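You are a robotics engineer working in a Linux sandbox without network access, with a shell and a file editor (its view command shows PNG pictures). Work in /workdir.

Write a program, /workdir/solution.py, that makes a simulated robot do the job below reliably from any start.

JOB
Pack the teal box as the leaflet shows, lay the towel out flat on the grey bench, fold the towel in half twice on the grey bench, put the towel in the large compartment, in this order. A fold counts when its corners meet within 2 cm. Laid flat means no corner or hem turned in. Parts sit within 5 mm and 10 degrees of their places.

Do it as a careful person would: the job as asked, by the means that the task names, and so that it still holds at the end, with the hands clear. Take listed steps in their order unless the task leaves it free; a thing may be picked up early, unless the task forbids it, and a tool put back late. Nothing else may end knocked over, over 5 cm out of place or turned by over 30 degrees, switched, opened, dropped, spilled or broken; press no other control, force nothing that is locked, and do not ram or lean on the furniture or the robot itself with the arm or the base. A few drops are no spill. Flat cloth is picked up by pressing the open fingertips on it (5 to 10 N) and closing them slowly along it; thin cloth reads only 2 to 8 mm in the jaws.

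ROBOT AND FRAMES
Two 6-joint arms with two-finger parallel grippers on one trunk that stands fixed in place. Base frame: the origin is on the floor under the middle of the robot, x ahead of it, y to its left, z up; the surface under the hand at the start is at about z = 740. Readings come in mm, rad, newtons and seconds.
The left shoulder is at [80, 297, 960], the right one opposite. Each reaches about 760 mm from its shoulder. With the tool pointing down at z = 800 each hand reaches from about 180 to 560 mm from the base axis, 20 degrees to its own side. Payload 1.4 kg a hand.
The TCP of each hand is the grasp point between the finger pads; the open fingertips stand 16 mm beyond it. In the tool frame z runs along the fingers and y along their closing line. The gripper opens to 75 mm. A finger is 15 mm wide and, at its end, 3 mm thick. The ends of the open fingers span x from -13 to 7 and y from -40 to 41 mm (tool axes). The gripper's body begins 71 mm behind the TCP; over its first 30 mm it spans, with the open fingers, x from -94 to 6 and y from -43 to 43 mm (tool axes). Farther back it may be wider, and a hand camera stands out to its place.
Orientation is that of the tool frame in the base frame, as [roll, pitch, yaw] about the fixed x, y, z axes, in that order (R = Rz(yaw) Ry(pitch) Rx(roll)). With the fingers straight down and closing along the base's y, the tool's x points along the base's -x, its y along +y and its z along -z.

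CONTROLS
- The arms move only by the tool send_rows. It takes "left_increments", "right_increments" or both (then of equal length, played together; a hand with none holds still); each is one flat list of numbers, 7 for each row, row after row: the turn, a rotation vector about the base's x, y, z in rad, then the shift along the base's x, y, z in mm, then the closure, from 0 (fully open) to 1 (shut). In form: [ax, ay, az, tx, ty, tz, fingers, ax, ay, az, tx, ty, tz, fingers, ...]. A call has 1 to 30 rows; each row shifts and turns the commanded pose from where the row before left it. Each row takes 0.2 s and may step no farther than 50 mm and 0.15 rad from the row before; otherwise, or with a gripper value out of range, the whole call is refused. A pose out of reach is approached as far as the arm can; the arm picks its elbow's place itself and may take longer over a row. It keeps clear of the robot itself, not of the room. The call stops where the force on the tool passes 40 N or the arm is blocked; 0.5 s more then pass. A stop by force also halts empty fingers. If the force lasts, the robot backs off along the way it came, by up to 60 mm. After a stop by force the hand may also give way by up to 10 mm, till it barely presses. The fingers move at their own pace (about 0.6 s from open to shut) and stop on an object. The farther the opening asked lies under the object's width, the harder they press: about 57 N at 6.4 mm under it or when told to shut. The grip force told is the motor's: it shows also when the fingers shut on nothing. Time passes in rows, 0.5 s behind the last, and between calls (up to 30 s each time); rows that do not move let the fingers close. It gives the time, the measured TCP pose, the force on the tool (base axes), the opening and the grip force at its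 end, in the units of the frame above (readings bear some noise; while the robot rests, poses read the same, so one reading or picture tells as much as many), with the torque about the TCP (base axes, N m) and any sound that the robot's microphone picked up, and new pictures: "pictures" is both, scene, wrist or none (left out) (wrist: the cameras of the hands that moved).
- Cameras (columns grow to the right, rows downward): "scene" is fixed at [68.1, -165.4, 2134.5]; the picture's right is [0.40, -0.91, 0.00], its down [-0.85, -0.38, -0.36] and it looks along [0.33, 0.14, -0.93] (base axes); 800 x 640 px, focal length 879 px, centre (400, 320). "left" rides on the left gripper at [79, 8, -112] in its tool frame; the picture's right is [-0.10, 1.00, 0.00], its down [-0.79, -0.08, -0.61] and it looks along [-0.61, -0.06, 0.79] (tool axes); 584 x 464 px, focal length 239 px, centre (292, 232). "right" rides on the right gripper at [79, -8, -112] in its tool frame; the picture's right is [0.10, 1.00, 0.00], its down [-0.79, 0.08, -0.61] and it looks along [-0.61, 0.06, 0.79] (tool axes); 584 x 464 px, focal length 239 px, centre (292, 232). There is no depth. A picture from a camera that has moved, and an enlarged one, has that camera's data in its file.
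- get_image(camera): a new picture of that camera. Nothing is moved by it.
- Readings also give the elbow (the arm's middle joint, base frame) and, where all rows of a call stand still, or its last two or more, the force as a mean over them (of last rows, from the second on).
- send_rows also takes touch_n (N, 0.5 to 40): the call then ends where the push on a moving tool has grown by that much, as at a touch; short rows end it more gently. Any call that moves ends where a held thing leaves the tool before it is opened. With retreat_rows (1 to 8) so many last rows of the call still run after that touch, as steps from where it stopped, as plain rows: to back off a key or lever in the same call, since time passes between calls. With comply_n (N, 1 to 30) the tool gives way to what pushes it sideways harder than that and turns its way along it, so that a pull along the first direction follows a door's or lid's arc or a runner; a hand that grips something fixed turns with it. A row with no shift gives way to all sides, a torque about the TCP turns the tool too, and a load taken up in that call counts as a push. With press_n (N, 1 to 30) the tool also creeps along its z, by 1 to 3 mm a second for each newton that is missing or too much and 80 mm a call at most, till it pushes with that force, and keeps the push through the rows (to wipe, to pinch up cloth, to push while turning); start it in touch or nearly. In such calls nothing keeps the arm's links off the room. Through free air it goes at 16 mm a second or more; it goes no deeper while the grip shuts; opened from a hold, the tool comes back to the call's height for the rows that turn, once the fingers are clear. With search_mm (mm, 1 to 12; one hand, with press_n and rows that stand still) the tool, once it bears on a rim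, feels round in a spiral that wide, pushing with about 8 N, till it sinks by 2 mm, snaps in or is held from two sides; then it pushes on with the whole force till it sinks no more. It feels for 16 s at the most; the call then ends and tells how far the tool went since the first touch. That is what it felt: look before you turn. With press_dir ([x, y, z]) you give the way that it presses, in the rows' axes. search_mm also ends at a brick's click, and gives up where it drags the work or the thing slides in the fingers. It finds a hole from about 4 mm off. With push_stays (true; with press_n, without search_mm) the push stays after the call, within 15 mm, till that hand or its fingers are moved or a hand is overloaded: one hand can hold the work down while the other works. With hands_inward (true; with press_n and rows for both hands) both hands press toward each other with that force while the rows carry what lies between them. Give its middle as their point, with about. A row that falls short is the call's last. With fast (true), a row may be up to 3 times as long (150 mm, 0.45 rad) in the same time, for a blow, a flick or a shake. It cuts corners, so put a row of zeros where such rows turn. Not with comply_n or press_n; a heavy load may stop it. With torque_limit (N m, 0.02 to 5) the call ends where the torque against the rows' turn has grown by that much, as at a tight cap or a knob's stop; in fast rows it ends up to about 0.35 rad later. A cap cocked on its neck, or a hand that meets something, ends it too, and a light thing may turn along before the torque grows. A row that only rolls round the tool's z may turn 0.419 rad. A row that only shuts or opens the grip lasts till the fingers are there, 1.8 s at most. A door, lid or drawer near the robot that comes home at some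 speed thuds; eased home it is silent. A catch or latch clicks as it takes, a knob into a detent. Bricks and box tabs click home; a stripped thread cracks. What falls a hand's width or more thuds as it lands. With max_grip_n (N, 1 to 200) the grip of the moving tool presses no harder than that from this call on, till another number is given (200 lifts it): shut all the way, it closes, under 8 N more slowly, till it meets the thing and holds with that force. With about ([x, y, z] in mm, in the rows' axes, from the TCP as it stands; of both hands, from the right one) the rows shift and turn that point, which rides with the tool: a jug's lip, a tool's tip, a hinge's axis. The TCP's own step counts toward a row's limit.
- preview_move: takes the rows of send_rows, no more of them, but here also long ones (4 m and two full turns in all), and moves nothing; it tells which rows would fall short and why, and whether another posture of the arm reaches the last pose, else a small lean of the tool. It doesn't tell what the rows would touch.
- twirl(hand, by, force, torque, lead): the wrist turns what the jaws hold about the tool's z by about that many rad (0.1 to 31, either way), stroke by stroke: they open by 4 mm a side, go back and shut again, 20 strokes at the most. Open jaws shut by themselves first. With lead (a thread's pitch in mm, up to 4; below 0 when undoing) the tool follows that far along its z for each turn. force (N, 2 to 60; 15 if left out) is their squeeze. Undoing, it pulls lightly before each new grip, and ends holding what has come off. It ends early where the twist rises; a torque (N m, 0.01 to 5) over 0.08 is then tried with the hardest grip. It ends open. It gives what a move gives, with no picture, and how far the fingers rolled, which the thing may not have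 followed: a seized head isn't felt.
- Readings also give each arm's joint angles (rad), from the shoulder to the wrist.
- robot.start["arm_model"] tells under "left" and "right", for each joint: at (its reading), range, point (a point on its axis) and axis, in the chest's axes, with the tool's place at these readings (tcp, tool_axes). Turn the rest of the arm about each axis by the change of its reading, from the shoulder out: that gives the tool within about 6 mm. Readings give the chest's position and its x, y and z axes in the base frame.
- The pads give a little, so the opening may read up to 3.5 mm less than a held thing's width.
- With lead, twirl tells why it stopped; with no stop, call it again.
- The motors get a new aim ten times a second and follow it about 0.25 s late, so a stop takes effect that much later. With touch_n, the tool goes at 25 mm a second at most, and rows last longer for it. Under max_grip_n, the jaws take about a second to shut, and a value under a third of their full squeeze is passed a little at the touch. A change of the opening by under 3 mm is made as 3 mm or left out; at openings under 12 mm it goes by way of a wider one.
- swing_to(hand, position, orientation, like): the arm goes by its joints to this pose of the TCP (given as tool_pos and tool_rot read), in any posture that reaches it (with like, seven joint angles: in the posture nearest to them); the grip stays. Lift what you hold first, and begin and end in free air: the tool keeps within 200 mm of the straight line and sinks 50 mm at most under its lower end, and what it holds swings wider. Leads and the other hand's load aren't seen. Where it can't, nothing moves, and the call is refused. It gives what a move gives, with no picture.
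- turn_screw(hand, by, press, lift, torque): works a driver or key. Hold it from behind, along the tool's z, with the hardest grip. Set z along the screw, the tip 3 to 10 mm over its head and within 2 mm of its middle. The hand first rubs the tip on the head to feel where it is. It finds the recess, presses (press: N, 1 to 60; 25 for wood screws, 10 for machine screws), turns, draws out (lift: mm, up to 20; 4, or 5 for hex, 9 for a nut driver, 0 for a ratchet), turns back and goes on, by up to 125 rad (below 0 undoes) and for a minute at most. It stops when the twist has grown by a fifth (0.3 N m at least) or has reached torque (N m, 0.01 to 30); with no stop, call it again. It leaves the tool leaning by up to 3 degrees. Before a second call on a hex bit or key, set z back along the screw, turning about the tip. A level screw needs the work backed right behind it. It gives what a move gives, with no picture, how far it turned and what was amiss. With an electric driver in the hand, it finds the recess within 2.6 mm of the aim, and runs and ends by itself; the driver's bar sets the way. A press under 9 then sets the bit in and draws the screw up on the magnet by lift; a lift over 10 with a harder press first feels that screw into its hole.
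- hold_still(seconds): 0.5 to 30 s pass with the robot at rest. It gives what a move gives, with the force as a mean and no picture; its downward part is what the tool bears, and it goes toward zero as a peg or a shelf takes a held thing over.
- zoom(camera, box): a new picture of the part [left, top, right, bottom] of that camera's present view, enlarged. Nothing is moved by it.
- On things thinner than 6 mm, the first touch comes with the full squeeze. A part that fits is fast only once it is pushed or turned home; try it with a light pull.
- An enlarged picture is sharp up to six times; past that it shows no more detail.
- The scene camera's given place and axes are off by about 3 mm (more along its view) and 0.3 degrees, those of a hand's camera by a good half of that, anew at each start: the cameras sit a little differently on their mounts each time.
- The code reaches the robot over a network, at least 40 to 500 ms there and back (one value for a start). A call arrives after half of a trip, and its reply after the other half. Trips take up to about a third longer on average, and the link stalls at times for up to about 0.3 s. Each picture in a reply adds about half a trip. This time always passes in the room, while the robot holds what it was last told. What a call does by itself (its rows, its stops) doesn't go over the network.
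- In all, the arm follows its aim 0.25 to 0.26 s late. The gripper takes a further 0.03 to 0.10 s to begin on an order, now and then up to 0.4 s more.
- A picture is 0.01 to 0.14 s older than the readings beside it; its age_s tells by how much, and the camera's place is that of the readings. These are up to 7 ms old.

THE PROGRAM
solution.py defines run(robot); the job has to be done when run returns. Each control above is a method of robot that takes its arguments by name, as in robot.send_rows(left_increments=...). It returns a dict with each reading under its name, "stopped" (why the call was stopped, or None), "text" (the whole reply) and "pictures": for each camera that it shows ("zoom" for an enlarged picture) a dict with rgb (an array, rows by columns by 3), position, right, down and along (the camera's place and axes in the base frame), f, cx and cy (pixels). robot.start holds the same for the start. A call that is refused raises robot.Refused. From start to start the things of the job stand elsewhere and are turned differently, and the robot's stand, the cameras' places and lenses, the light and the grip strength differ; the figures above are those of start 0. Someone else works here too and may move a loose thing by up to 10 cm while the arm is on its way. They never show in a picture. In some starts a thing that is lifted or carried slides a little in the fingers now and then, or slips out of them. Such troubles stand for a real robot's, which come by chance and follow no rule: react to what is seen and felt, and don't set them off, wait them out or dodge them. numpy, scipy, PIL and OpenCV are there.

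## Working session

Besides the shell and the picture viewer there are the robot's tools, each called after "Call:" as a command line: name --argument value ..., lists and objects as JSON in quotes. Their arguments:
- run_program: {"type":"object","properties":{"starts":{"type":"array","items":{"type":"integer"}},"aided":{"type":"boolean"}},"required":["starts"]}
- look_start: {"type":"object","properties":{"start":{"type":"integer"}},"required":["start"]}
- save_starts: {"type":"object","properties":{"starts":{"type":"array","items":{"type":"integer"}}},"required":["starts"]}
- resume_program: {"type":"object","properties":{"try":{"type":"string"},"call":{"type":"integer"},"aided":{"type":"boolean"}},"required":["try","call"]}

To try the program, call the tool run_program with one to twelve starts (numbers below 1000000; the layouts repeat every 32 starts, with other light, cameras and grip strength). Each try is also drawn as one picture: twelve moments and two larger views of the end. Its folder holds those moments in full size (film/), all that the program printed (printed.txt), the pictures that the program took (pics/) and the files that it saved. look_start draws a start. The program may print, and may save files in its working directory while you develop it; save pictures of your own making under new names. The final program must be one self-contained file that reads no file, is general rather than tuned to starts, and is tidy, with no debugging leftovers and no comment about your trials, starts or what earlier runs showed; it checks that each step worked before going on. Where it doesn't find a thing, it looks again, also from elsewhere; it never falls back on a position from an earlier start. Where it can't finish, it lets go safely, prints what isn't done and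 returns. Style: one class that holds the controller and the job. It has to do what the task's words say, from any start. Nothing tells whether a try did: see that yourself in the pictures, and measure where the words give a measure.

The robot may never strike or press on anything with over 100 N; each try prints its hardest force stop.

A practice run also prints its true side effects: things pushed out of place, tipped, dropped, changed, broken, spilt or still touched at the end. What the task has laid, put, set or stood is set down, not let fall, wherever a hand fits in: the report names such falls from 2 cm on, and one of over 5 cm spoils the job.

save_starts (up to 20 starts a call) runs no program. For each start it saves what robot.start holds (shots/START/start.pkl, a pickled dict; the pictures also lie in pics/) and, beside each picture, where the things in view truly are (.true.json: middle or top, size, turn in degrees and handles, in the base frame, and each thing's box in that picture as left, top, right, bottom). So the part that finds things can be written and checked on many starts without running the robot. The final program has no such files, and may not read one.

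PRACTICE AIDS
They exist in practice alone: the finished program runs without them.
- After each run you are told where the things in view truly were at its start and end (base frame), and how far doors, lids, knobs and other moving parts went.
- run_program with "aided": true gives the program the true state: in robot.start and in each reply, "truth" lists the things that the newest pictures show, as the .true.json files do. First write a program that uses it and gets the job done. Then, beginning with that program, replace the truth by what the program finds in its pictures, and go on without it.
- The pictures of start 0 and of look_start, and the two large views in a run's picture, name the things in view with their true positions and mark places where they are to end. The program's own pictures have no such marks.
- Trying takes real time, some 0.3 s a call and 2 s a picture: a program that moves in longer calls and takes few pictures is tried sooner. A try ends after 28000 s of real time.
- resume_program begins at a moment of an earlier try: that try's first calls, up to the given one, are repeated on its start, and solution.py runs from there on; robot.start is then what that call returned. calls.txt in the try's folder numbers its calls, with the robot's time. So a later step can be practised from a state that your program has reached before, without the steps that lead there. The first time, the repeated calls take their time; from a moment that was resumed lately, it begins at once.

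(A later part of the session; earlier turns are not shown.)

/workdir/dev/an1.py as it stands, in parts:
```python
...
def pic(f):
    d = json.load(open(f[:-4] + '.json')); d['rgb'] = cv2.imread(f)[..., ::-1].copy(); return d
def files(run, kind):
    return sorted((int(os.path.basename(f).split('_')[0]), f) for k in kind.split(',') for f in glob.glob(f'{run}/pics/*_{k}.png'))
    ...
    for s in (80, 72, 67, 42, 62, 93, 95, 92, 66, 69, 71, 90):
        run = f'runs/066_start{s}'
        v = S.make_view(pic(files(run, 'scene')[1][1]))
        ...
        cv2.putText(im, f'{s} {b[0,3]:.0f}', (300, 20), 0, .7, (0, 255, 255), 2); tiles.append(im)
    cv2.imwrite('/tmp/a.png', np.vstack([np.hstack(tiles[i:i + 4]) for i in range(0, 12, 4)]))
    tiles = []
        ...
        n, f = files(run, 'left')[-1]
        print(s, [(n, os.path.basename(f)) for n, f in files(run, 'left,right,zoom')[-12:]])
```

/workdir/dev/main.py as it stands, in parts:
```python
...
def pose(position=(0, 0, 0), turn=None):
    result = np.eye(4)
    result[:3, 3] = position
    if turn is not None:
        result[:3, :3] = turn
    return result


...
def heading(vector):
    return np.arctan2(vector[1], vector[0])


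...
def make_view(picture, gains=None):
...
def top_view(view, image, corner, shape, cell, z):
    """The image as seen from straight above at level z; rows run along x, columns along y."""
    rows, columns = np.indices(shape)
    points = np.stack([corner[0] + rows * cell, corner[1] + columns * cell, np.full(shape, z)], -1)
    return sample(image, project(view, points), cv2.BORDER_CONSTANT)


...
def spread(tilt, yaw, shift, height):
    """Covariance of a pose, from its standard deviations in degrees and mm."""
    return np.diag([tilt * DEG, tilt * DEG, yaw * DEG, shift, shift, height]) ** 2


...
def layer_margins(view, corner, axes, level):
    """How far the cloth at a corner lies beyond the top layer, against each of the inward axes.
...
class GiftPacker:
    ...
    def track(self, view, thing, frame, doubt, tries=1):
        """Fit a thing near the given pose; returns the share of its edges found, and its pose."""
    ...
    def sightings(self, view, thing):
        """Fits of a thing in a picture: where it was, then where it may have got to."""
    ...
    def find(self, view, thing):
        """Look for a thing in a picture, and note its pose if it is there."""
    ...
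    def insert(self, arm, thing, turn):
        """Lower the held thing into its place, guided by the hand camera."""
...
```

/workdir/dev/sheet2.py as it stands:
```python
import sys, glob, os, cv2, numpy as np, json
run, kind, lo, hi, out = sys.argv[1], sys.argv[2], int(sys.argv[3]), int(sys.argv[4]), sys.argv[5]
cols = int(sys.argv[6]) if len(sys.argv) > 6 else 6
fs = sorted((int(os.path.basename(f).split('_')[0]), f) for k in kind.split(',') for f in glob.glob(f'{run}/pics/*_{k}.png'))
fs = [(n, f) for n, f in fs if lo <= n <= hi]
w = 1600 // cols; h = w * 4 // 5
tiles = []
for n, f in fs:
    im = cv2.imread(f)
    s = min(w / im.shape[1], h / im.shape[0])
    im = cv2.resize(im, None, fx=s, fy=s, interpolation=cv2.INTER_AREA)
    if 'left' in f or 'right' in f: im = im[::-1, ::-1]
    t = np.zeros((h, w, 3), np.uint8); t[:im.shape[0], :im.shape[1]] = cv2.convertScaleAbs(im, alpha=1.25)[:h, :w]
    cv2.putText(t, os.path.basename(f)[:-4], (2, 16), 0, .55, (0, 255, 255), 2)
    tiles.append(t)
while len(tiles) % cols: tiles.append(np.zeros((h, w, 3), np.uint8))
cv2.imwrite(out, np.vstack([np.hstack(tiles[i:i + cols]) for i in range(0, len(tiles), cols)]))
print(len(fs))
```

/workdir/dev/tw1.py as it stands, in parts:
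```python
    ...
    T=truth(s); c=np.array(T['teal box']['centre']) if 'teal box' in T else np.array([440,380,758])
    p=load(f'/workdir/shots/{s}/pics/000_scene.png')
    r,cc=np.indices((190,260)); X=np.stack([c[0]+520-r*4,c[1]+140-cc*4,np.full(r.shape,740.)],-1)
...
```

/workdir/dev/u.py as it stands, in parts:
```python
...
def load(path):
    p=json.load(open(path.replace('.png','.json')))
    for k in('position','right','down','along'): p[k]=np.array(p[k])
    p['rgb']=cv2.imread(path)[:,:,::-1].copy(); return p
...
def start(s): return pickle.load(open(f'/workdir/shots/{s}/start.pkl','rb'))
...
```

```bash
cd /workdir; ls shots | tr '\n' ' '; cat > dev/an2.py <<'EOF'
import sys; sys.path.insert(0, 'dev')
from an1 import *
import pickle
for s in sorted(map(int, os.listdir('shots'))):
    st = pickle.load(open(f'shots/{s}/start.pkl', 'rb'))
    T = json.load(open(glob.glob(f'shots/{s}/pics/*scene*.true.json')[0]))
    T = T if isinstance(T, list) else T.get('things', T)
    box = [t for t in T if 'teal' in t['name']]
    print(s, np.round(st['pictures']['scene']['position']), [ (t.get('middle') or t.get('top')) for t in box][:1])
print(json.dumps(st['arm_model']['left'])[:1500])
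EOF
python3 dev/an2.py; grep -n "def measure_arm" -A75 src/b_geom.py
```

```text
0 1 10 11 12 13 14 15 16 17 18 19 2 20 21 22 23 24 25 26 27 28 29 3 30 31 4 5 6 7 8 9 0 [  68. -165. 2134.] [None]
1 [ 395.  749. 1459.] [None]
2 [ 217.  139. 1842.] [None]
3 [  93. -171. 2105.] [None]
4 [ 300.  -94. 1825.] [None]
5 [  58.  112. 2180.] [None]
6 [ 117.  -63. 1851.] [None]
7 [ -42. -192. 2120.] [None]
8 [ 260.  -61. 1838.] [None]
9 [ 279.  882. 1488.] [None]
10 [ 225.  646. 1606.] [None]
11 [ -76. -185. 2098.] [None]
12 [ 243. -120. 1851.] [None]
13 [ 317. -104. 1834.] [None]
14 [ -74. -243. 2137.] [None]
15 [ 141.  -67. 1834.] [None]
16 [ 331. -156. 1838.] [None]
17 [ 171.  220. 1816.] [None]
18 [ 288.  123. 1879.] [None]
19 [ 203. -190. 1817.] [None]
20 [ -46. -269. 2105.] [None]
21 [ 331.  701. 1476.] [None]
22 [ 148. -149. 1790.] [None]
23 [  33. -281. 2092.] [None]
24 [ 249. -132. 1809.] [None]
25 [ 173.  104. 1847.] [None]
26 [  60. -306. 2113.] [None]
27 [ 2.000e+00 -1.110e+02  2.126e+03] [None]
28 [ 173.   68. 1844.] []
29 [ -18. -418. 2110.] [None]
30 [ 300.  976. 1286.] [None]
31 [ 165. -146. 1820.] [None]
{"at": [0.26651, 0.21153, 0.0, 1.68896, 1.2425, 1.58074, 0.25517], "range": [[-2.58309, 3.01942], [-1.53589, 2.05949], [0.0, 0.0], [0.03491, 3.05433], [-1.53589, 1.53589], [0.03491, 3.10669], [-2.05949, 2.05949]], "point": [[60.0, 300.0, -40.9], [79.3, 294.7, 0.0], [79.3, 294.7, 0.0], [132.8, 280.1, 258.1], [375.1, 213.9, 235.6], [413.1, 203.6, 161.5], [375.1, 214.3, 126.3]], "axis": [[0.0, 0.0, -1.0], [0.2634, 0.9647, 0.0], [0.0, 0.0, 0.0], [0.2634, 0.9647, 0.0], [0.2634, 0.9647, 0.0], [0.9647, -0.2634, -0.0014], [-0.0012, -0.0099, 1.0]], "slides": [false, false, false, false, false, false, false], "tcp": [331.2, 216.1, -4.8], "tool_axes": [[-0.9999, 0.0115, -0.0011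], [0.0115, 0.9999, 0.0099], [0.0012, 0.0099, -1.0]]}
109:def measure_arm(model, chest):
110-    """Link lengths and joint ranges out of the robot's own arm model."""
111-    joints = [0, 1, 3, 4, 5, 6]
112-    points = np.array(model['point'])[joints] + chest
113-    axes = unit(np.array(model['axis'])[joints])
114-    upper, lower = points[2] - points[1], points[3] - points[2]
115-    wrist = points[4] + axes[4] * ((points[3] - points[4]) @ axes[4])
116-    return Record(
117-        base=np.r_[points[0, :2], points[1, 2]],
118-        side=np.sign(axes[0, 2]),
119-        limits=np.array(model['range'])[joints],
120-        lengths=np.linalg.norm([(points[1] - points[0]) * (1, 1, 0), upper, lower,
121-                                wrist - points[3]], axis=1),
122-        straight=model['at'][3] - np.arccos(unit(upper) @ unit(lower)),
123-        reach=np.array(model['tool_axes']) @ (np.array(model['tcp']) + chest - wrist))
124-
125-
126-def forward(arm, q):
127-    """The tool's pose at the joint angles q."""
128-    out = np.array([np.cos(q[0]), arm.side * np.sin(q[0]), 0])
129-    pitches = np.array([np.pi / 2, q[1], q[1] + q[2] - arm.straight, q[1] + q[2] + q[3]])
130-    links = np.outer(np.sin(pitches), out) + np.outer(np.cos(pitches), UP)
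131-    swing, roll = arm.side * (np.pi / 2 - q[4]), arm.side * q[5]
132-    across = np.array([-out[1], out[0], 0])
133-    z = links[3] * np.cos(swing) + across * np.sin(swing)
134-    x0 = out * np.cos(pitches[3]) - UP * np.sin(pitches[3])
135-    y0 = across * np.cos(swing) - links[3] * np.sin(swing)
136-    axes = np.array([x0 * np.cos(roll) + y0 * np.sin(roll),
137-                     y0 * np.cos(roll) - x0 * np.sin(roll), z]).T
138-    return pose(arm.base + arm.lengths @ links + axes @ arm.reach, axes)
139-
140-
141-def inverse(arm, tools):
142-    """Joint angles for one tool pose or an array of them; a straight elbow where out of reach."""
143-    x, z = tools[..., :3, 0], tools[..., :3, 2]
144-    wrist = tools[..., :3, 3] - tools[..., :3, :3] @ arm.reach - arm.base
145-    yaw = np.arctan2(wrist[..., 1], wrist[..., 0])
146-    out = np.stack([np.cos(yaw), np.sin(yaw), 0 * yaw], -1)
147-    swing = np.arcsin(np.clip(np.cross(out, z)[..., 2], -1, 1))
148-    pitch = np.arctan2((z * out).sum(-1), z[..., 2]) % (2 * np.pi)
149-    offset, upper, lower, link = arm.lengths
150-    ahead = np.hypot(wrist[..., 0], wrist[..., 1]) - offset - link * np.sin(pitch)
151-    above = wrist[..., 2] - link * np.cos(pitch)
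152-    cosine = (ahead ** 2 + above ** 2 - upper ** 2 - lower ** 2) / (2 * upper * lower)
153-    bend = np.arccos(np.clip(cosine, -1, 1))
154-    shoulder = (np.arctan2(ahead, above)
155-                - np.arctan2(lower * np.sin(bend), upper + lower * np.cos(bend)))
156-    elbow = bend + arm.straight
157-    x0 = out * np.cos(pitch)[..., None] - UP * np.sin(pitch)[..., None]
158-    roll = np.arctan2((np.cross(x0, x) * z).sum(-1), (x0 * x).sum(-1))
159-    return np.stack([arm.side * yaw, shoulder, elbow, pitch - shoulder - elbow,
160-                     np.pi / 2 - arm.side * swing, arm.side * roll], -1)
161-
162-
163-def joints_for(arm, tools):
164-    """Joint readings at which the tool truly has these poses."""
165-    tools = np.array(tools)
166-    tools[..., :3, 3] -= arm.errors[6:9]
167-    return inverse(arm, tools) - arm.errors[:6]
168-
169-
170-def give(lead):
171-    """How far a motor's reading runs ahead of its joint when the command leads by this much."""
172-    return JOINT_GIVE * np.clip(lead, -GIVE_RANGE, GIVE_RANGE)
173-
174-
175-def within_limits(arm, q):
176-    return np.clip(q, arm.limits[:, 0] + 0.01, arm.limits[:, 1] - 0.01)
177-
178-
179-def slack(arm, q):
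180-    """How far the joints are from their nearest end, or the elbow from being straight."""
181-    ends = np.minimum(q - arm.limits[:, 0], arm.limits[:, 1] - q).min(-1)
182-    return np.minimum(ends, (q[..., 2] - arm.straight - 0.2) / 3)
183-
184-
```

```bash
cd /workdir; cat > dev/an3.py <<'EOF'
import sys; sys.path.insert(0, 'dev')
from an1 import *
import pickle, types
run = 'runs/066_start72'
st = pickle.load(open('shots/8/start.pkl', 'rb')); st['pictures']['scene'] = pic(f'{run}/pics/000_scene.png')
g = S.GiftPacker(types.SimpleNamespace(start=st))
print(files(run, 'scene,zoom')[:6])
v = S.make_view(pic(files(run, 'scene')[1][1]))
for sh, fr in g.sightings(v, g.box): print(sh, fr[:3, 3], S.heading(fr[:, 0]) / S.DEG)
print(g.find(v, g.box))
v = S.make_view(pic(files(run, 'zoom')[0][1]), v.gains)
sh, fr = g.track(v, g.box, g.box.pose, S.spread(0.01, 1, 6, 6), 4); print(sh, fr[:3, 3])
tiles = []
for s in (7, 11, 14, 20, 27, 29, 5, 23):
    v = S.make_view(pickle.load(open(f'shots/{s}/start.pkl', 'rb'))['pictures']['scene'])
    im = np.uint8(np.clip(S.top_view(v, v.image, np.array([-500., -1000]), (300, 450), 4.5, 850) * 1.3, 0, 255))[::-1, ::-1, ::-1].copy()
    for sg in (1, -1): cv2.circle(im, (int(449 - (sg * 560 + 1000) / 4.5), int(299 - (-90 + 500) / 4.5)), 20, (0, 0, 255), 1)
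    tiles.append(im)
a = np.vstack([np.hstack(tiles[i:i + 4]) for i in (0, 4)])
b = np.hstack([cv2.resize(cv2.imread(f'{r}/pics/{n}'), (600, 480)) for r, n in (('runs/066_start72', os.path.basename(files('runs/066_start72', 'scene')[1][1])), ('runs/066_start72', '000_scene.png'), ('runs/066_start42', os.path.basename(files('runs/066_start42', 'scene')[1][1])))])
cv2.imwrite('/tmp/a.png', np.vstack([a, b]))
EOF
python3 dev/an3.py
```

```text
[(0, 'runs/066_start72/pics/000_scene.png'), (7, 'runs/066_start72/pics/007_scene.png'), (8, 'runs/066_start72/pics/008_zoom.png'), (9, 'runs/066_start72/pics/009_zoom.png'), (10, 'runs/066_start72/pics/010_scene.png'), (28, 'runs/066_start72/pics/028_zoom.png')]
0.4109241232658044 [536.02656967 280.76499414 740.00005141] 0.03260359772303985
True
0.3662769040809228 [534.80589132 280.57807186 739.07509877]
```

View /tmp/a.png

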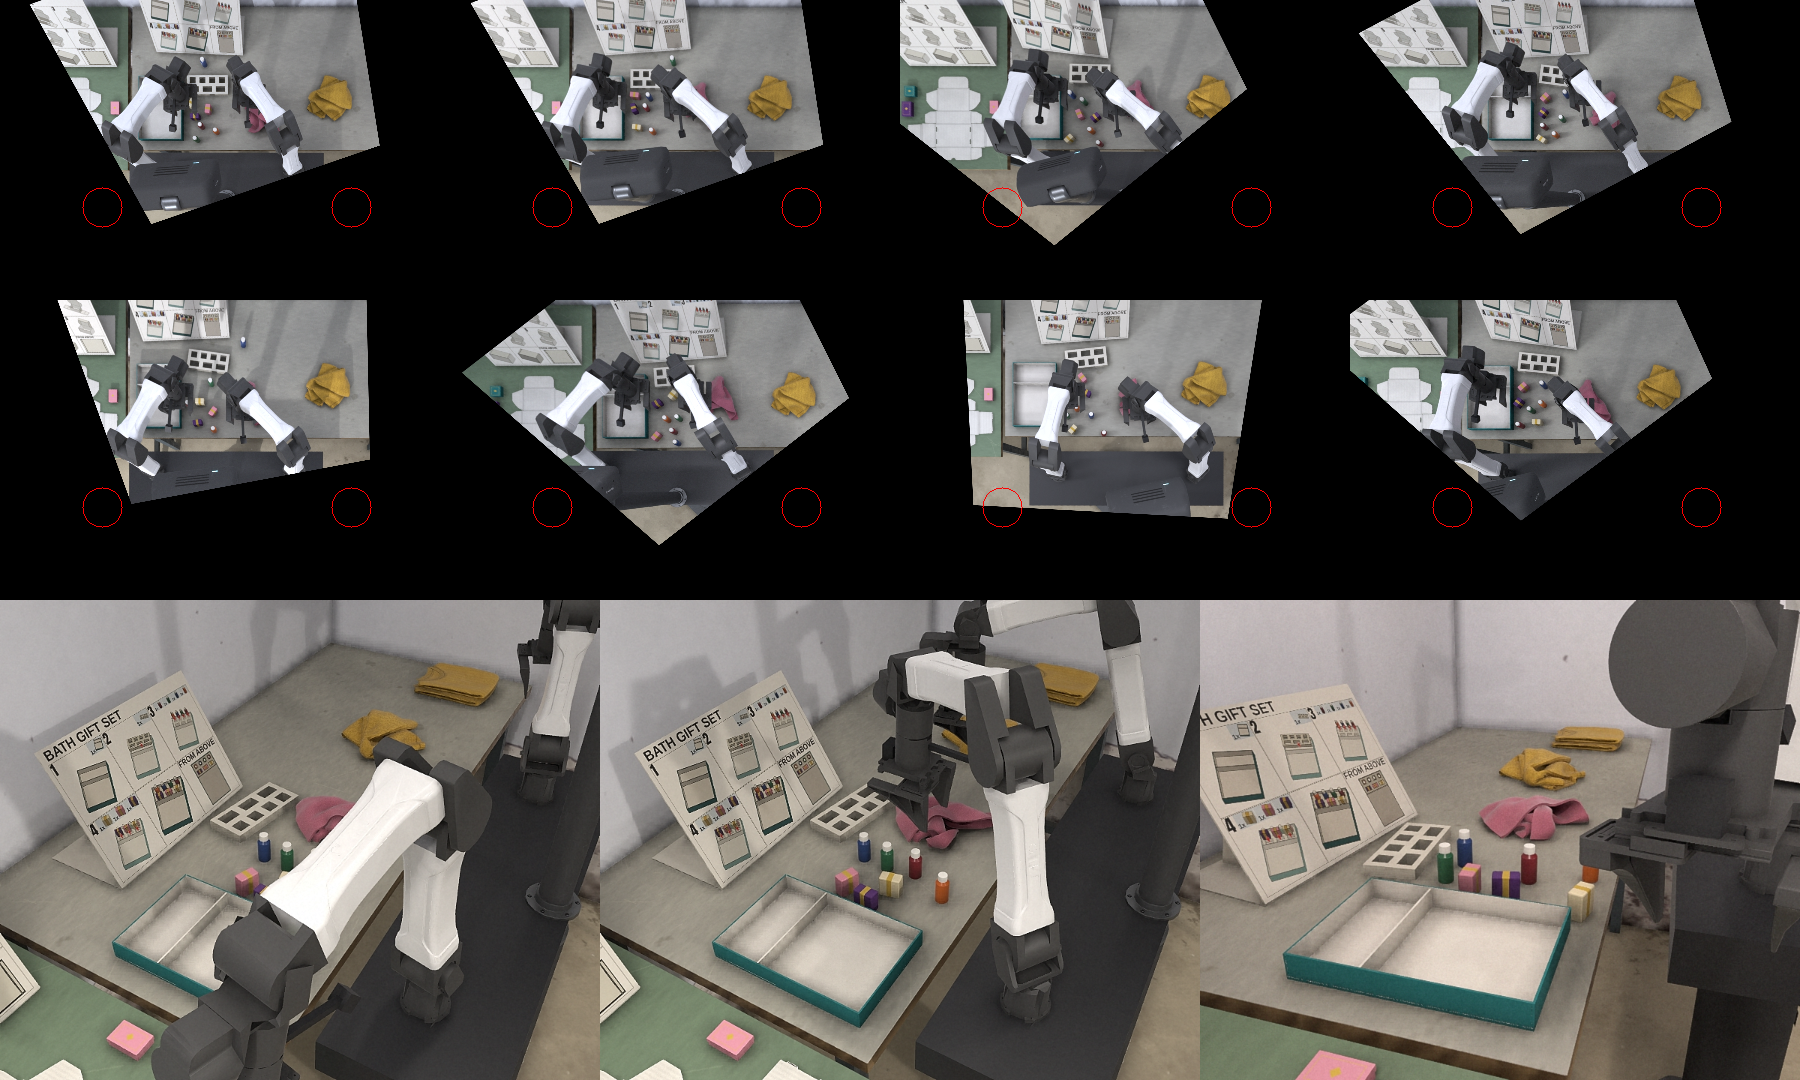

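```bash
cd /workdir; python3 dev/sheet2.py runs/066_start42 zoom,left,right 440 640 /tmp/a.png 8; cat > dev/an4.py <<'EOF'
import sys; sys.path.insert(0, 'dev')
from an1 import *
tiles = []
for s, sp in ((42, 24), (62, 22), (66, 18), (93, 16), (90, 16), (95, 15), (69, 15), (92, 14), (71, 14)):
    run = f'runs/066_start{s}'
    f = files(run, 'left')[-1][1]
    im = cv2.convertScaleAbs(cv2.imread(f), alpha=1.4)[::-1, ::-1][150:464, 60:500]
    im = cv2.resize(im, (588, 420), interpolation=cv2.INTER_CUBIC)
    cv2.putText(im, f'{s}: {sp}', (5, 25), 0, .9, (0, 255, 255), 2); tiles.append(im)
cv2.imwrite('/tmp/b.png', np.vstack([np.hstack(tiles[i:i + 3]) for i in (0, 3, 6)]))
EOF
python3 dev/an4.py
```

```text
44
```

View /tmp/a.png

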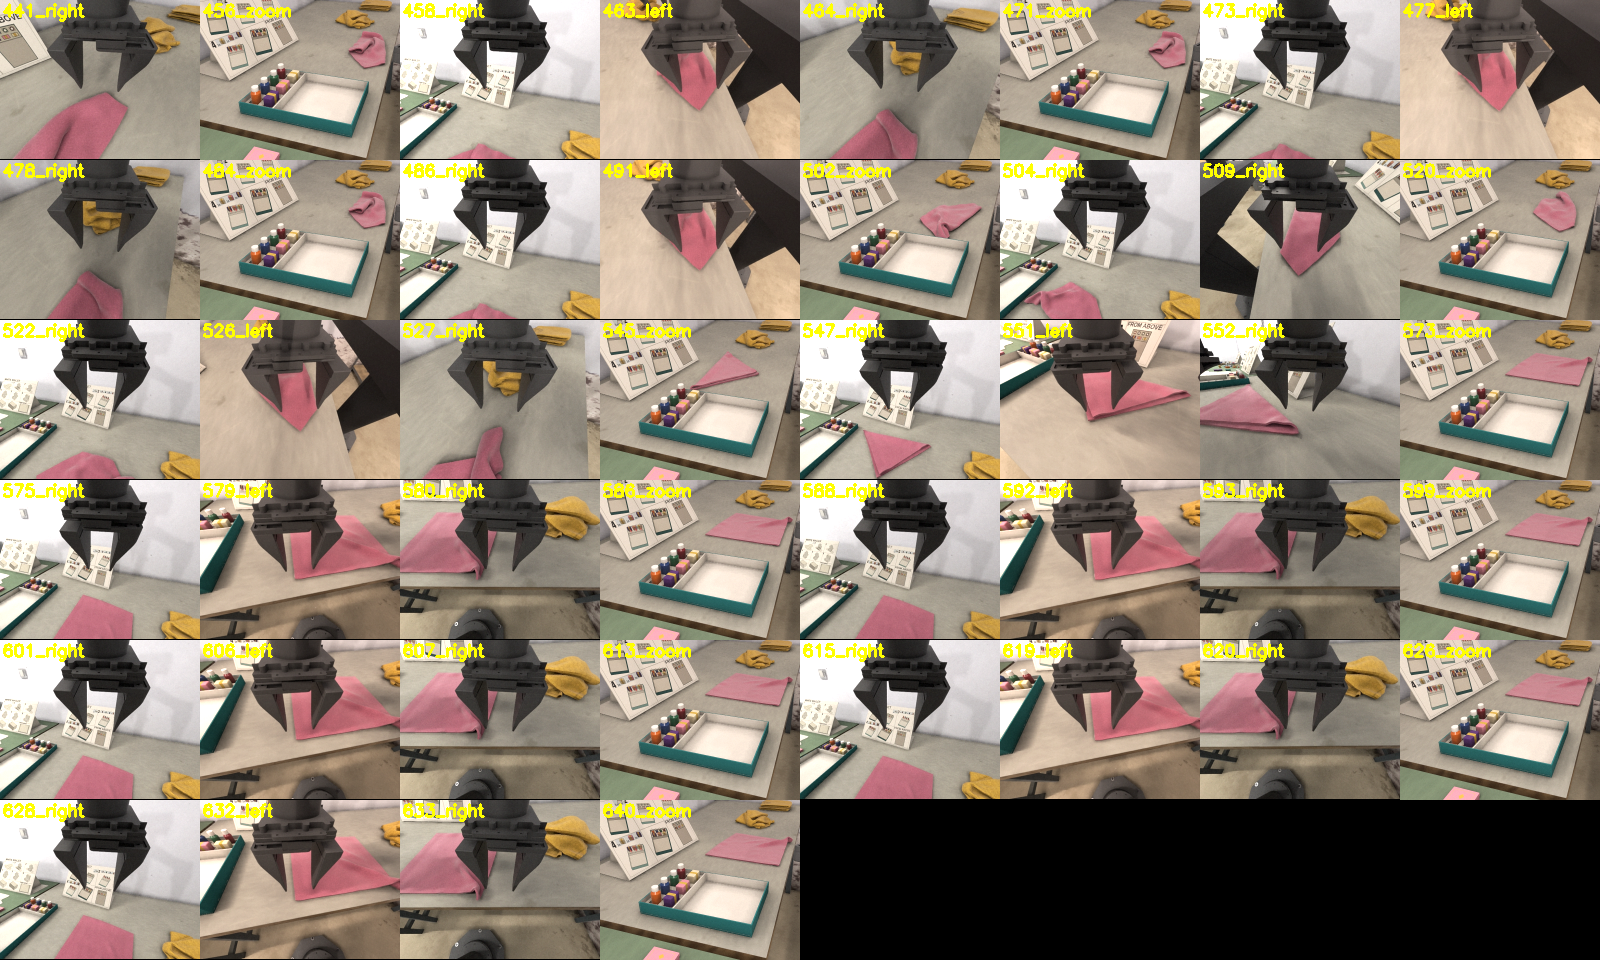

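View /tmp/b.png

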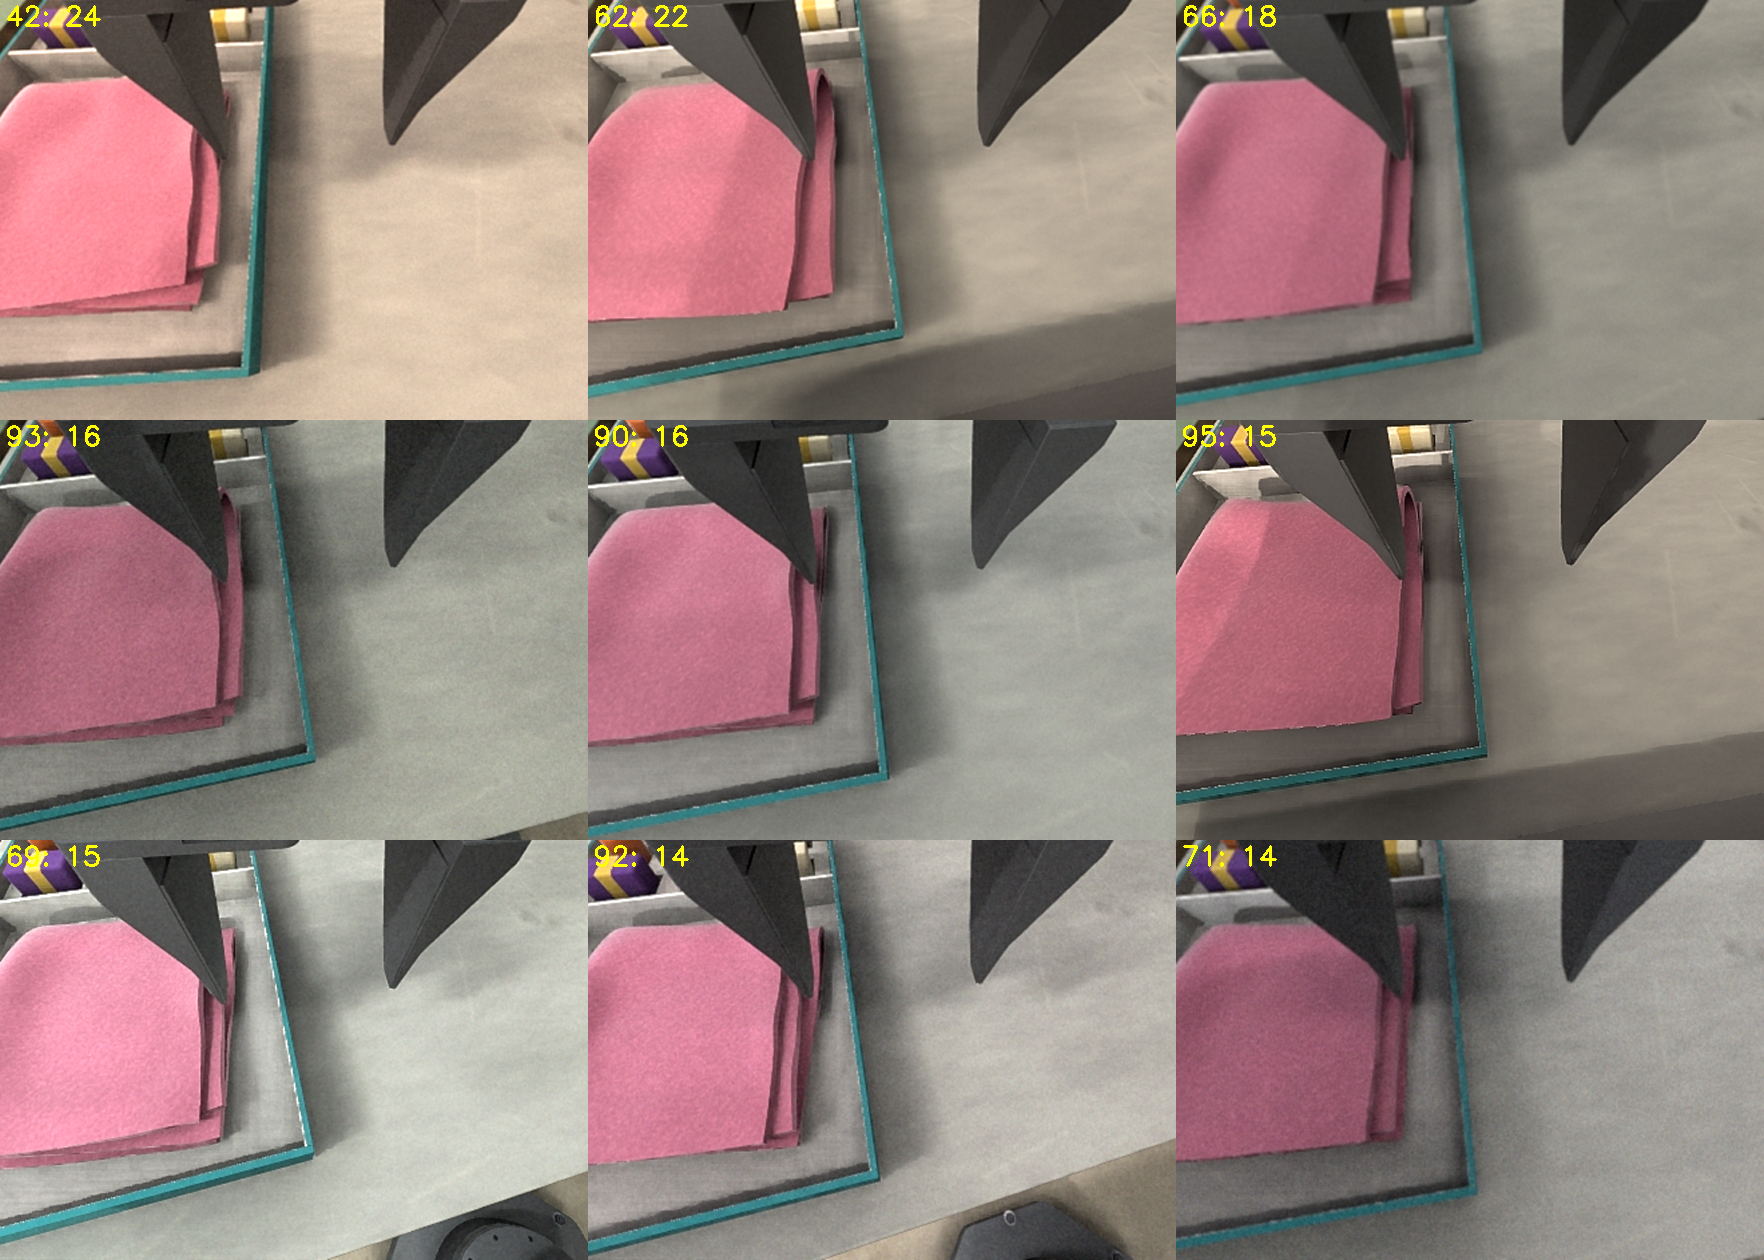

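```bash
cd /workdir; cat > dev/an5.py <<'EOF'
import sys; sys.path.insert(0, 'dev')
from an1 import *
import pickle
rows = []
for f in sorted(glob.glob('runs/0[56]*/ly_*.pkl')):
    try: d = pickle.load(open(f, 'rb'))
    except Exception as e: continue
    if len(d) < 7 or d[5] is None: continue
    view, corner, a0, a1, folds, T, level = d
    T = np.array(T)
    m = S.layer_margins(view, corner, np.array([a0, a1]), level)
    if folds in (1, 3):
        sp = np.linalg.norm(T[:, None, :2] - T[:, :2], axis=2).max()
        o = np.argsort(-T[:, 2]); L = ((T[o, :2] - T[o[0], :2]) @ np.array([a0, a1]).T).round().astype(int)
        rows.append((folds, round(np.linalg.norm(m, axis=1).max(), 1), round(sp, 1), m.max(0).tolist(), L[1:].tolist(), f[5:]))
for r in sorted(rows): print(*r)
EOF
python3 dev/an5.py
```

```text
1 12.0 15.6 [5, 12] [[10, -12], [7, -4], [-2, -6]] 065_start53/ly_841r.pkl
1 15.0 14.1 [4, 15] [[-2, -14], [1, -10], [-4, -7]] 065_start56/ly_1142r.pkl
1 15.0 15.5 [0, 15] [[-3, 15], [-1, 4], [-2, 5]] 065_start33/ly_1528r.pkl
1 17.0 18.7 [0, 17] [[6, -18], [13, -9], [12, -12]] 065_start41/ly_1302r.pkl
1 20.0 21.5 [0, 20] [[5, -19], [12, 1], [9, -1]] 065_start62/ly_12433r.pkl
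1 35.5 26.0 [9, 35] [[0, -6], [-8, -19], [-7, -25]] 064_start0/ly_920r.pkl
3 11.4 18.0 [10, 10] [[10, -11], [3, -5], [-8, -7]] 065_start53/ly_897l.pkl
3 13.0 13.2 [6, 12] [[3, -13], [-1, -9], [-5, -10]] 065_start33/ly_1585l.pkl
3 15.0 15.3 [0, 15] [[4, -15], [6, -12], [3, -10]] 065_start56/ly_1205l.pkl
3 20.0 24.8 [0, 20] [[11, -20], [19, -16], [17, -17]] 065_start41/ly_1361l.pkl
```

```bash
cd /workdir; cat > dev/an6.py <<'EOF'
import sys; sys.path.insert(0, 'dev')
from an1 import *
import pickle, types
seen = set()
for run in sorted(glob.glob('runs/0*_start*'), reverse=True):
    s = int(run.split('start')[1])
    if s in seen or not os.path.exists(run + '/pics'): continue
    fs = files(run, 'scene')
    if len(fs) < 2 or fs[1][0] > 9 or fs[0][0] != 0: continue
    seen.add(s)
    st = pickle.load(open(f'shots/{s % 32}/start.pkl', 'rb')); st['pictures']['scene'] = pic(fs[0][1])
    g = S.GiftPacker(types.SimpleNamespace(start=st))
    v = S.make_view(pic(fs[1][1]))
    print(s, v.pose[:3, 3].round(), [(round(sh, 2), fr[:2, 3].round().tolist()) for sh, fr in g.sightings(v, g.box)])
EOF
timeout 100 python3 dev/an6.py
```

```text
95 [  38. -164. 1783.] [(np.float64(0.84), [333.0, 381.0])]
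93 [  76. -140. 1823.] [(np.float64(0.9), [394.0, 280.0])]
92 [ 297. -190. 1818.] [(np.float64(0.97), [497.0, 330.0])]
90 [ 176.  181. 1800.] [(np.float64(0.92), [436.0, 335.0])]
80 [ 268.   63. 1866.] [(np.float64(0.98), [494.0, 280.0])]
72 [ -84.  901. 1612.] [(np.float64(0.41), [536.0, 281.0])]
71 [  76.  -96. 1800.] [(np.float64(0.98), [390.0, 334.0])]
69 [ 106.  363. 2163.] []
67 [ 266.  -20. 1814.] [(np.float64(0.78), [489.0, 472.0])]
66 [ 230.  177. 1841.] [(np.float64(0.84), [388.0, 427.0])]
62 [  -8. -396. 1667.] [(np.float64(0.94), [347.0, 426.0])]
42 [ 191.  921. 1148.] [(np.float64(0.78), [444.0, 372.0])]
56 [  90.   49. 2158.] [(np.float64(0.8), [449.0, 424.0])]
53 [ 168.   62. 1862.] [(np.float64(0.87), [442.0, 282.0])]
41 [ -23.  119. 2139.] [(np.float64(0.79), [386.0, 472.0])]
33 [ 170.  448. 2149.] [(np.float64(0.91), [489.0, 322.0])]
24 [ 249. -132. 1809.] [(np.float64(1.0), [438.0, 434.0])]
23 [  33. -281. 2092.] [(np.float64(0.99), [432.0, 439.0])]
22 [ 148. -149. 1790.] [(np.float64(0.78), [433.0, 376.0])]
20 [ -46. -269. 2105.] [(np.float64(0.95), [388.0, 339.0])]
19 [ 203. -190. 1817.] [(np.float64(1.0), [439.0, 382.0])]
18 [ 288.  123. 1879.] [(np.float64(0.89), [489.0, 383.0])]
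17 [ 171.  220. 1816.] [(np.float64(1.0), [399.0, 331.0])]
15 [ 141.  -67. 1834.] [(np.float64(0.89), [396.0, 381.0])]
14 [ -74. -243. 2137.] [(np.float64(0.93), [392.0, 436.0])]
12 [ 243. -120. 1851.] [(np.float64(0.92), [488.0, 331.0])]
7 [ -42. -192. 2120.] [(np.float64(0.9), [387.0, 332.0])]
16 [ 331. -156. 1838.] [(np.float64(0.98), [489.0, 280.0])]
10 [ 225.  646. 1606.] [(np.float64(0.91), [442.0, 379.0])]
1 [ 395.  749. 1459.] [(np.float64(0.89), [494.0, 328.0])]
9 [ 279.  882. 1488.] [(np.float64(0.78), [396.0, 487.0])]
8 [ 260.  -61. 1838.] [(np.float64(0.98), [439.0, 286.0])]
6 [ 117.  -63. 1851.] [(np.float64(0.95), [383.0, 377.0])]
5 [  58.  112. 2180.] [(np.float64(0.96), [444.0, 436.0])]
4 [ 300.  -94. 1825.] [(np.float64(0.91), [494.0, 386.0])]
30 [ 300.  976. 1286.] [(np.float64(0.89), [333.0, 426.0])]
3 [  93. -171. 2105.] [(np.float64(0.99), [487.0, 486.0])]
21 [ 331.  701. 1476.] [(np.float64(0.93), [443.0, 276.0])]
11 [ -76. -185. 2098.] [(np.float64(0.78), [390.0, 375.0])]
31 [ 165. -146. 1820.] [(np.float64(0.79), [336.0, 380.0])]
27 [ 2.000e+00 -1.110e+02  2.126e+03] [(np.float64(0.96), [442.0, 335.0])]
2 [ 217.  139. 1842.] [(np.float64(0.95), [399.0, 431.0])]
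13 [ 317. -104. 1834.] [(np.float64(0.88), [489.0, 424.0])]
0 [  68. -165. 2134.] [(np.float64(0.94), [437.0, 374.0])]
```

```bash
cd /workdir; cat > dev/an7.py <<'EOF'
import sys; sys.path.insert(0, 'dev')
from an1 import *
# second-fold sequences: zoom, right, right, right, right(margins), zoom
tiles = []
for s in (67, 69, 62, 42, 66, 95, 92, 71, 90, 93):
    run = f'runs/066_start{s}'
    fs = files(run, 'left,right,zoom'); ks = ''.join(os.path.basename(f).split('_')[1][0] for _, f in fs)
    import re
    for m in re.finditer('rrrr(?=z)', ks):
        n, f = fs[m.end() - 1]
        im = cv2.convertScaleAbs(cv2.imread(f), alpha=1.35)[::-1, ::-1][170:464, 30:400].copy()
        cv2.putText(im, f'{s}: {n} next {ks[m.end():m.end() + 5]}', (5, 20), 0, .65, (0, 255, 255), 2); tiles.append(im)
while len(tiles) % 5: tiles.append(tiles[0] * 0)
cv2.imwrite('/tmp/b.png', np.vstack([np.hstack(tiles[i:i + 5]) for i in range(0, len(tiles), 5)]))
EOF
python3 dev/an7.py; python3 dev/sheet2.py runs/066_start69 scene,left,right,zoom 0 22 /tmp/a.png 5
```

```text
10
```

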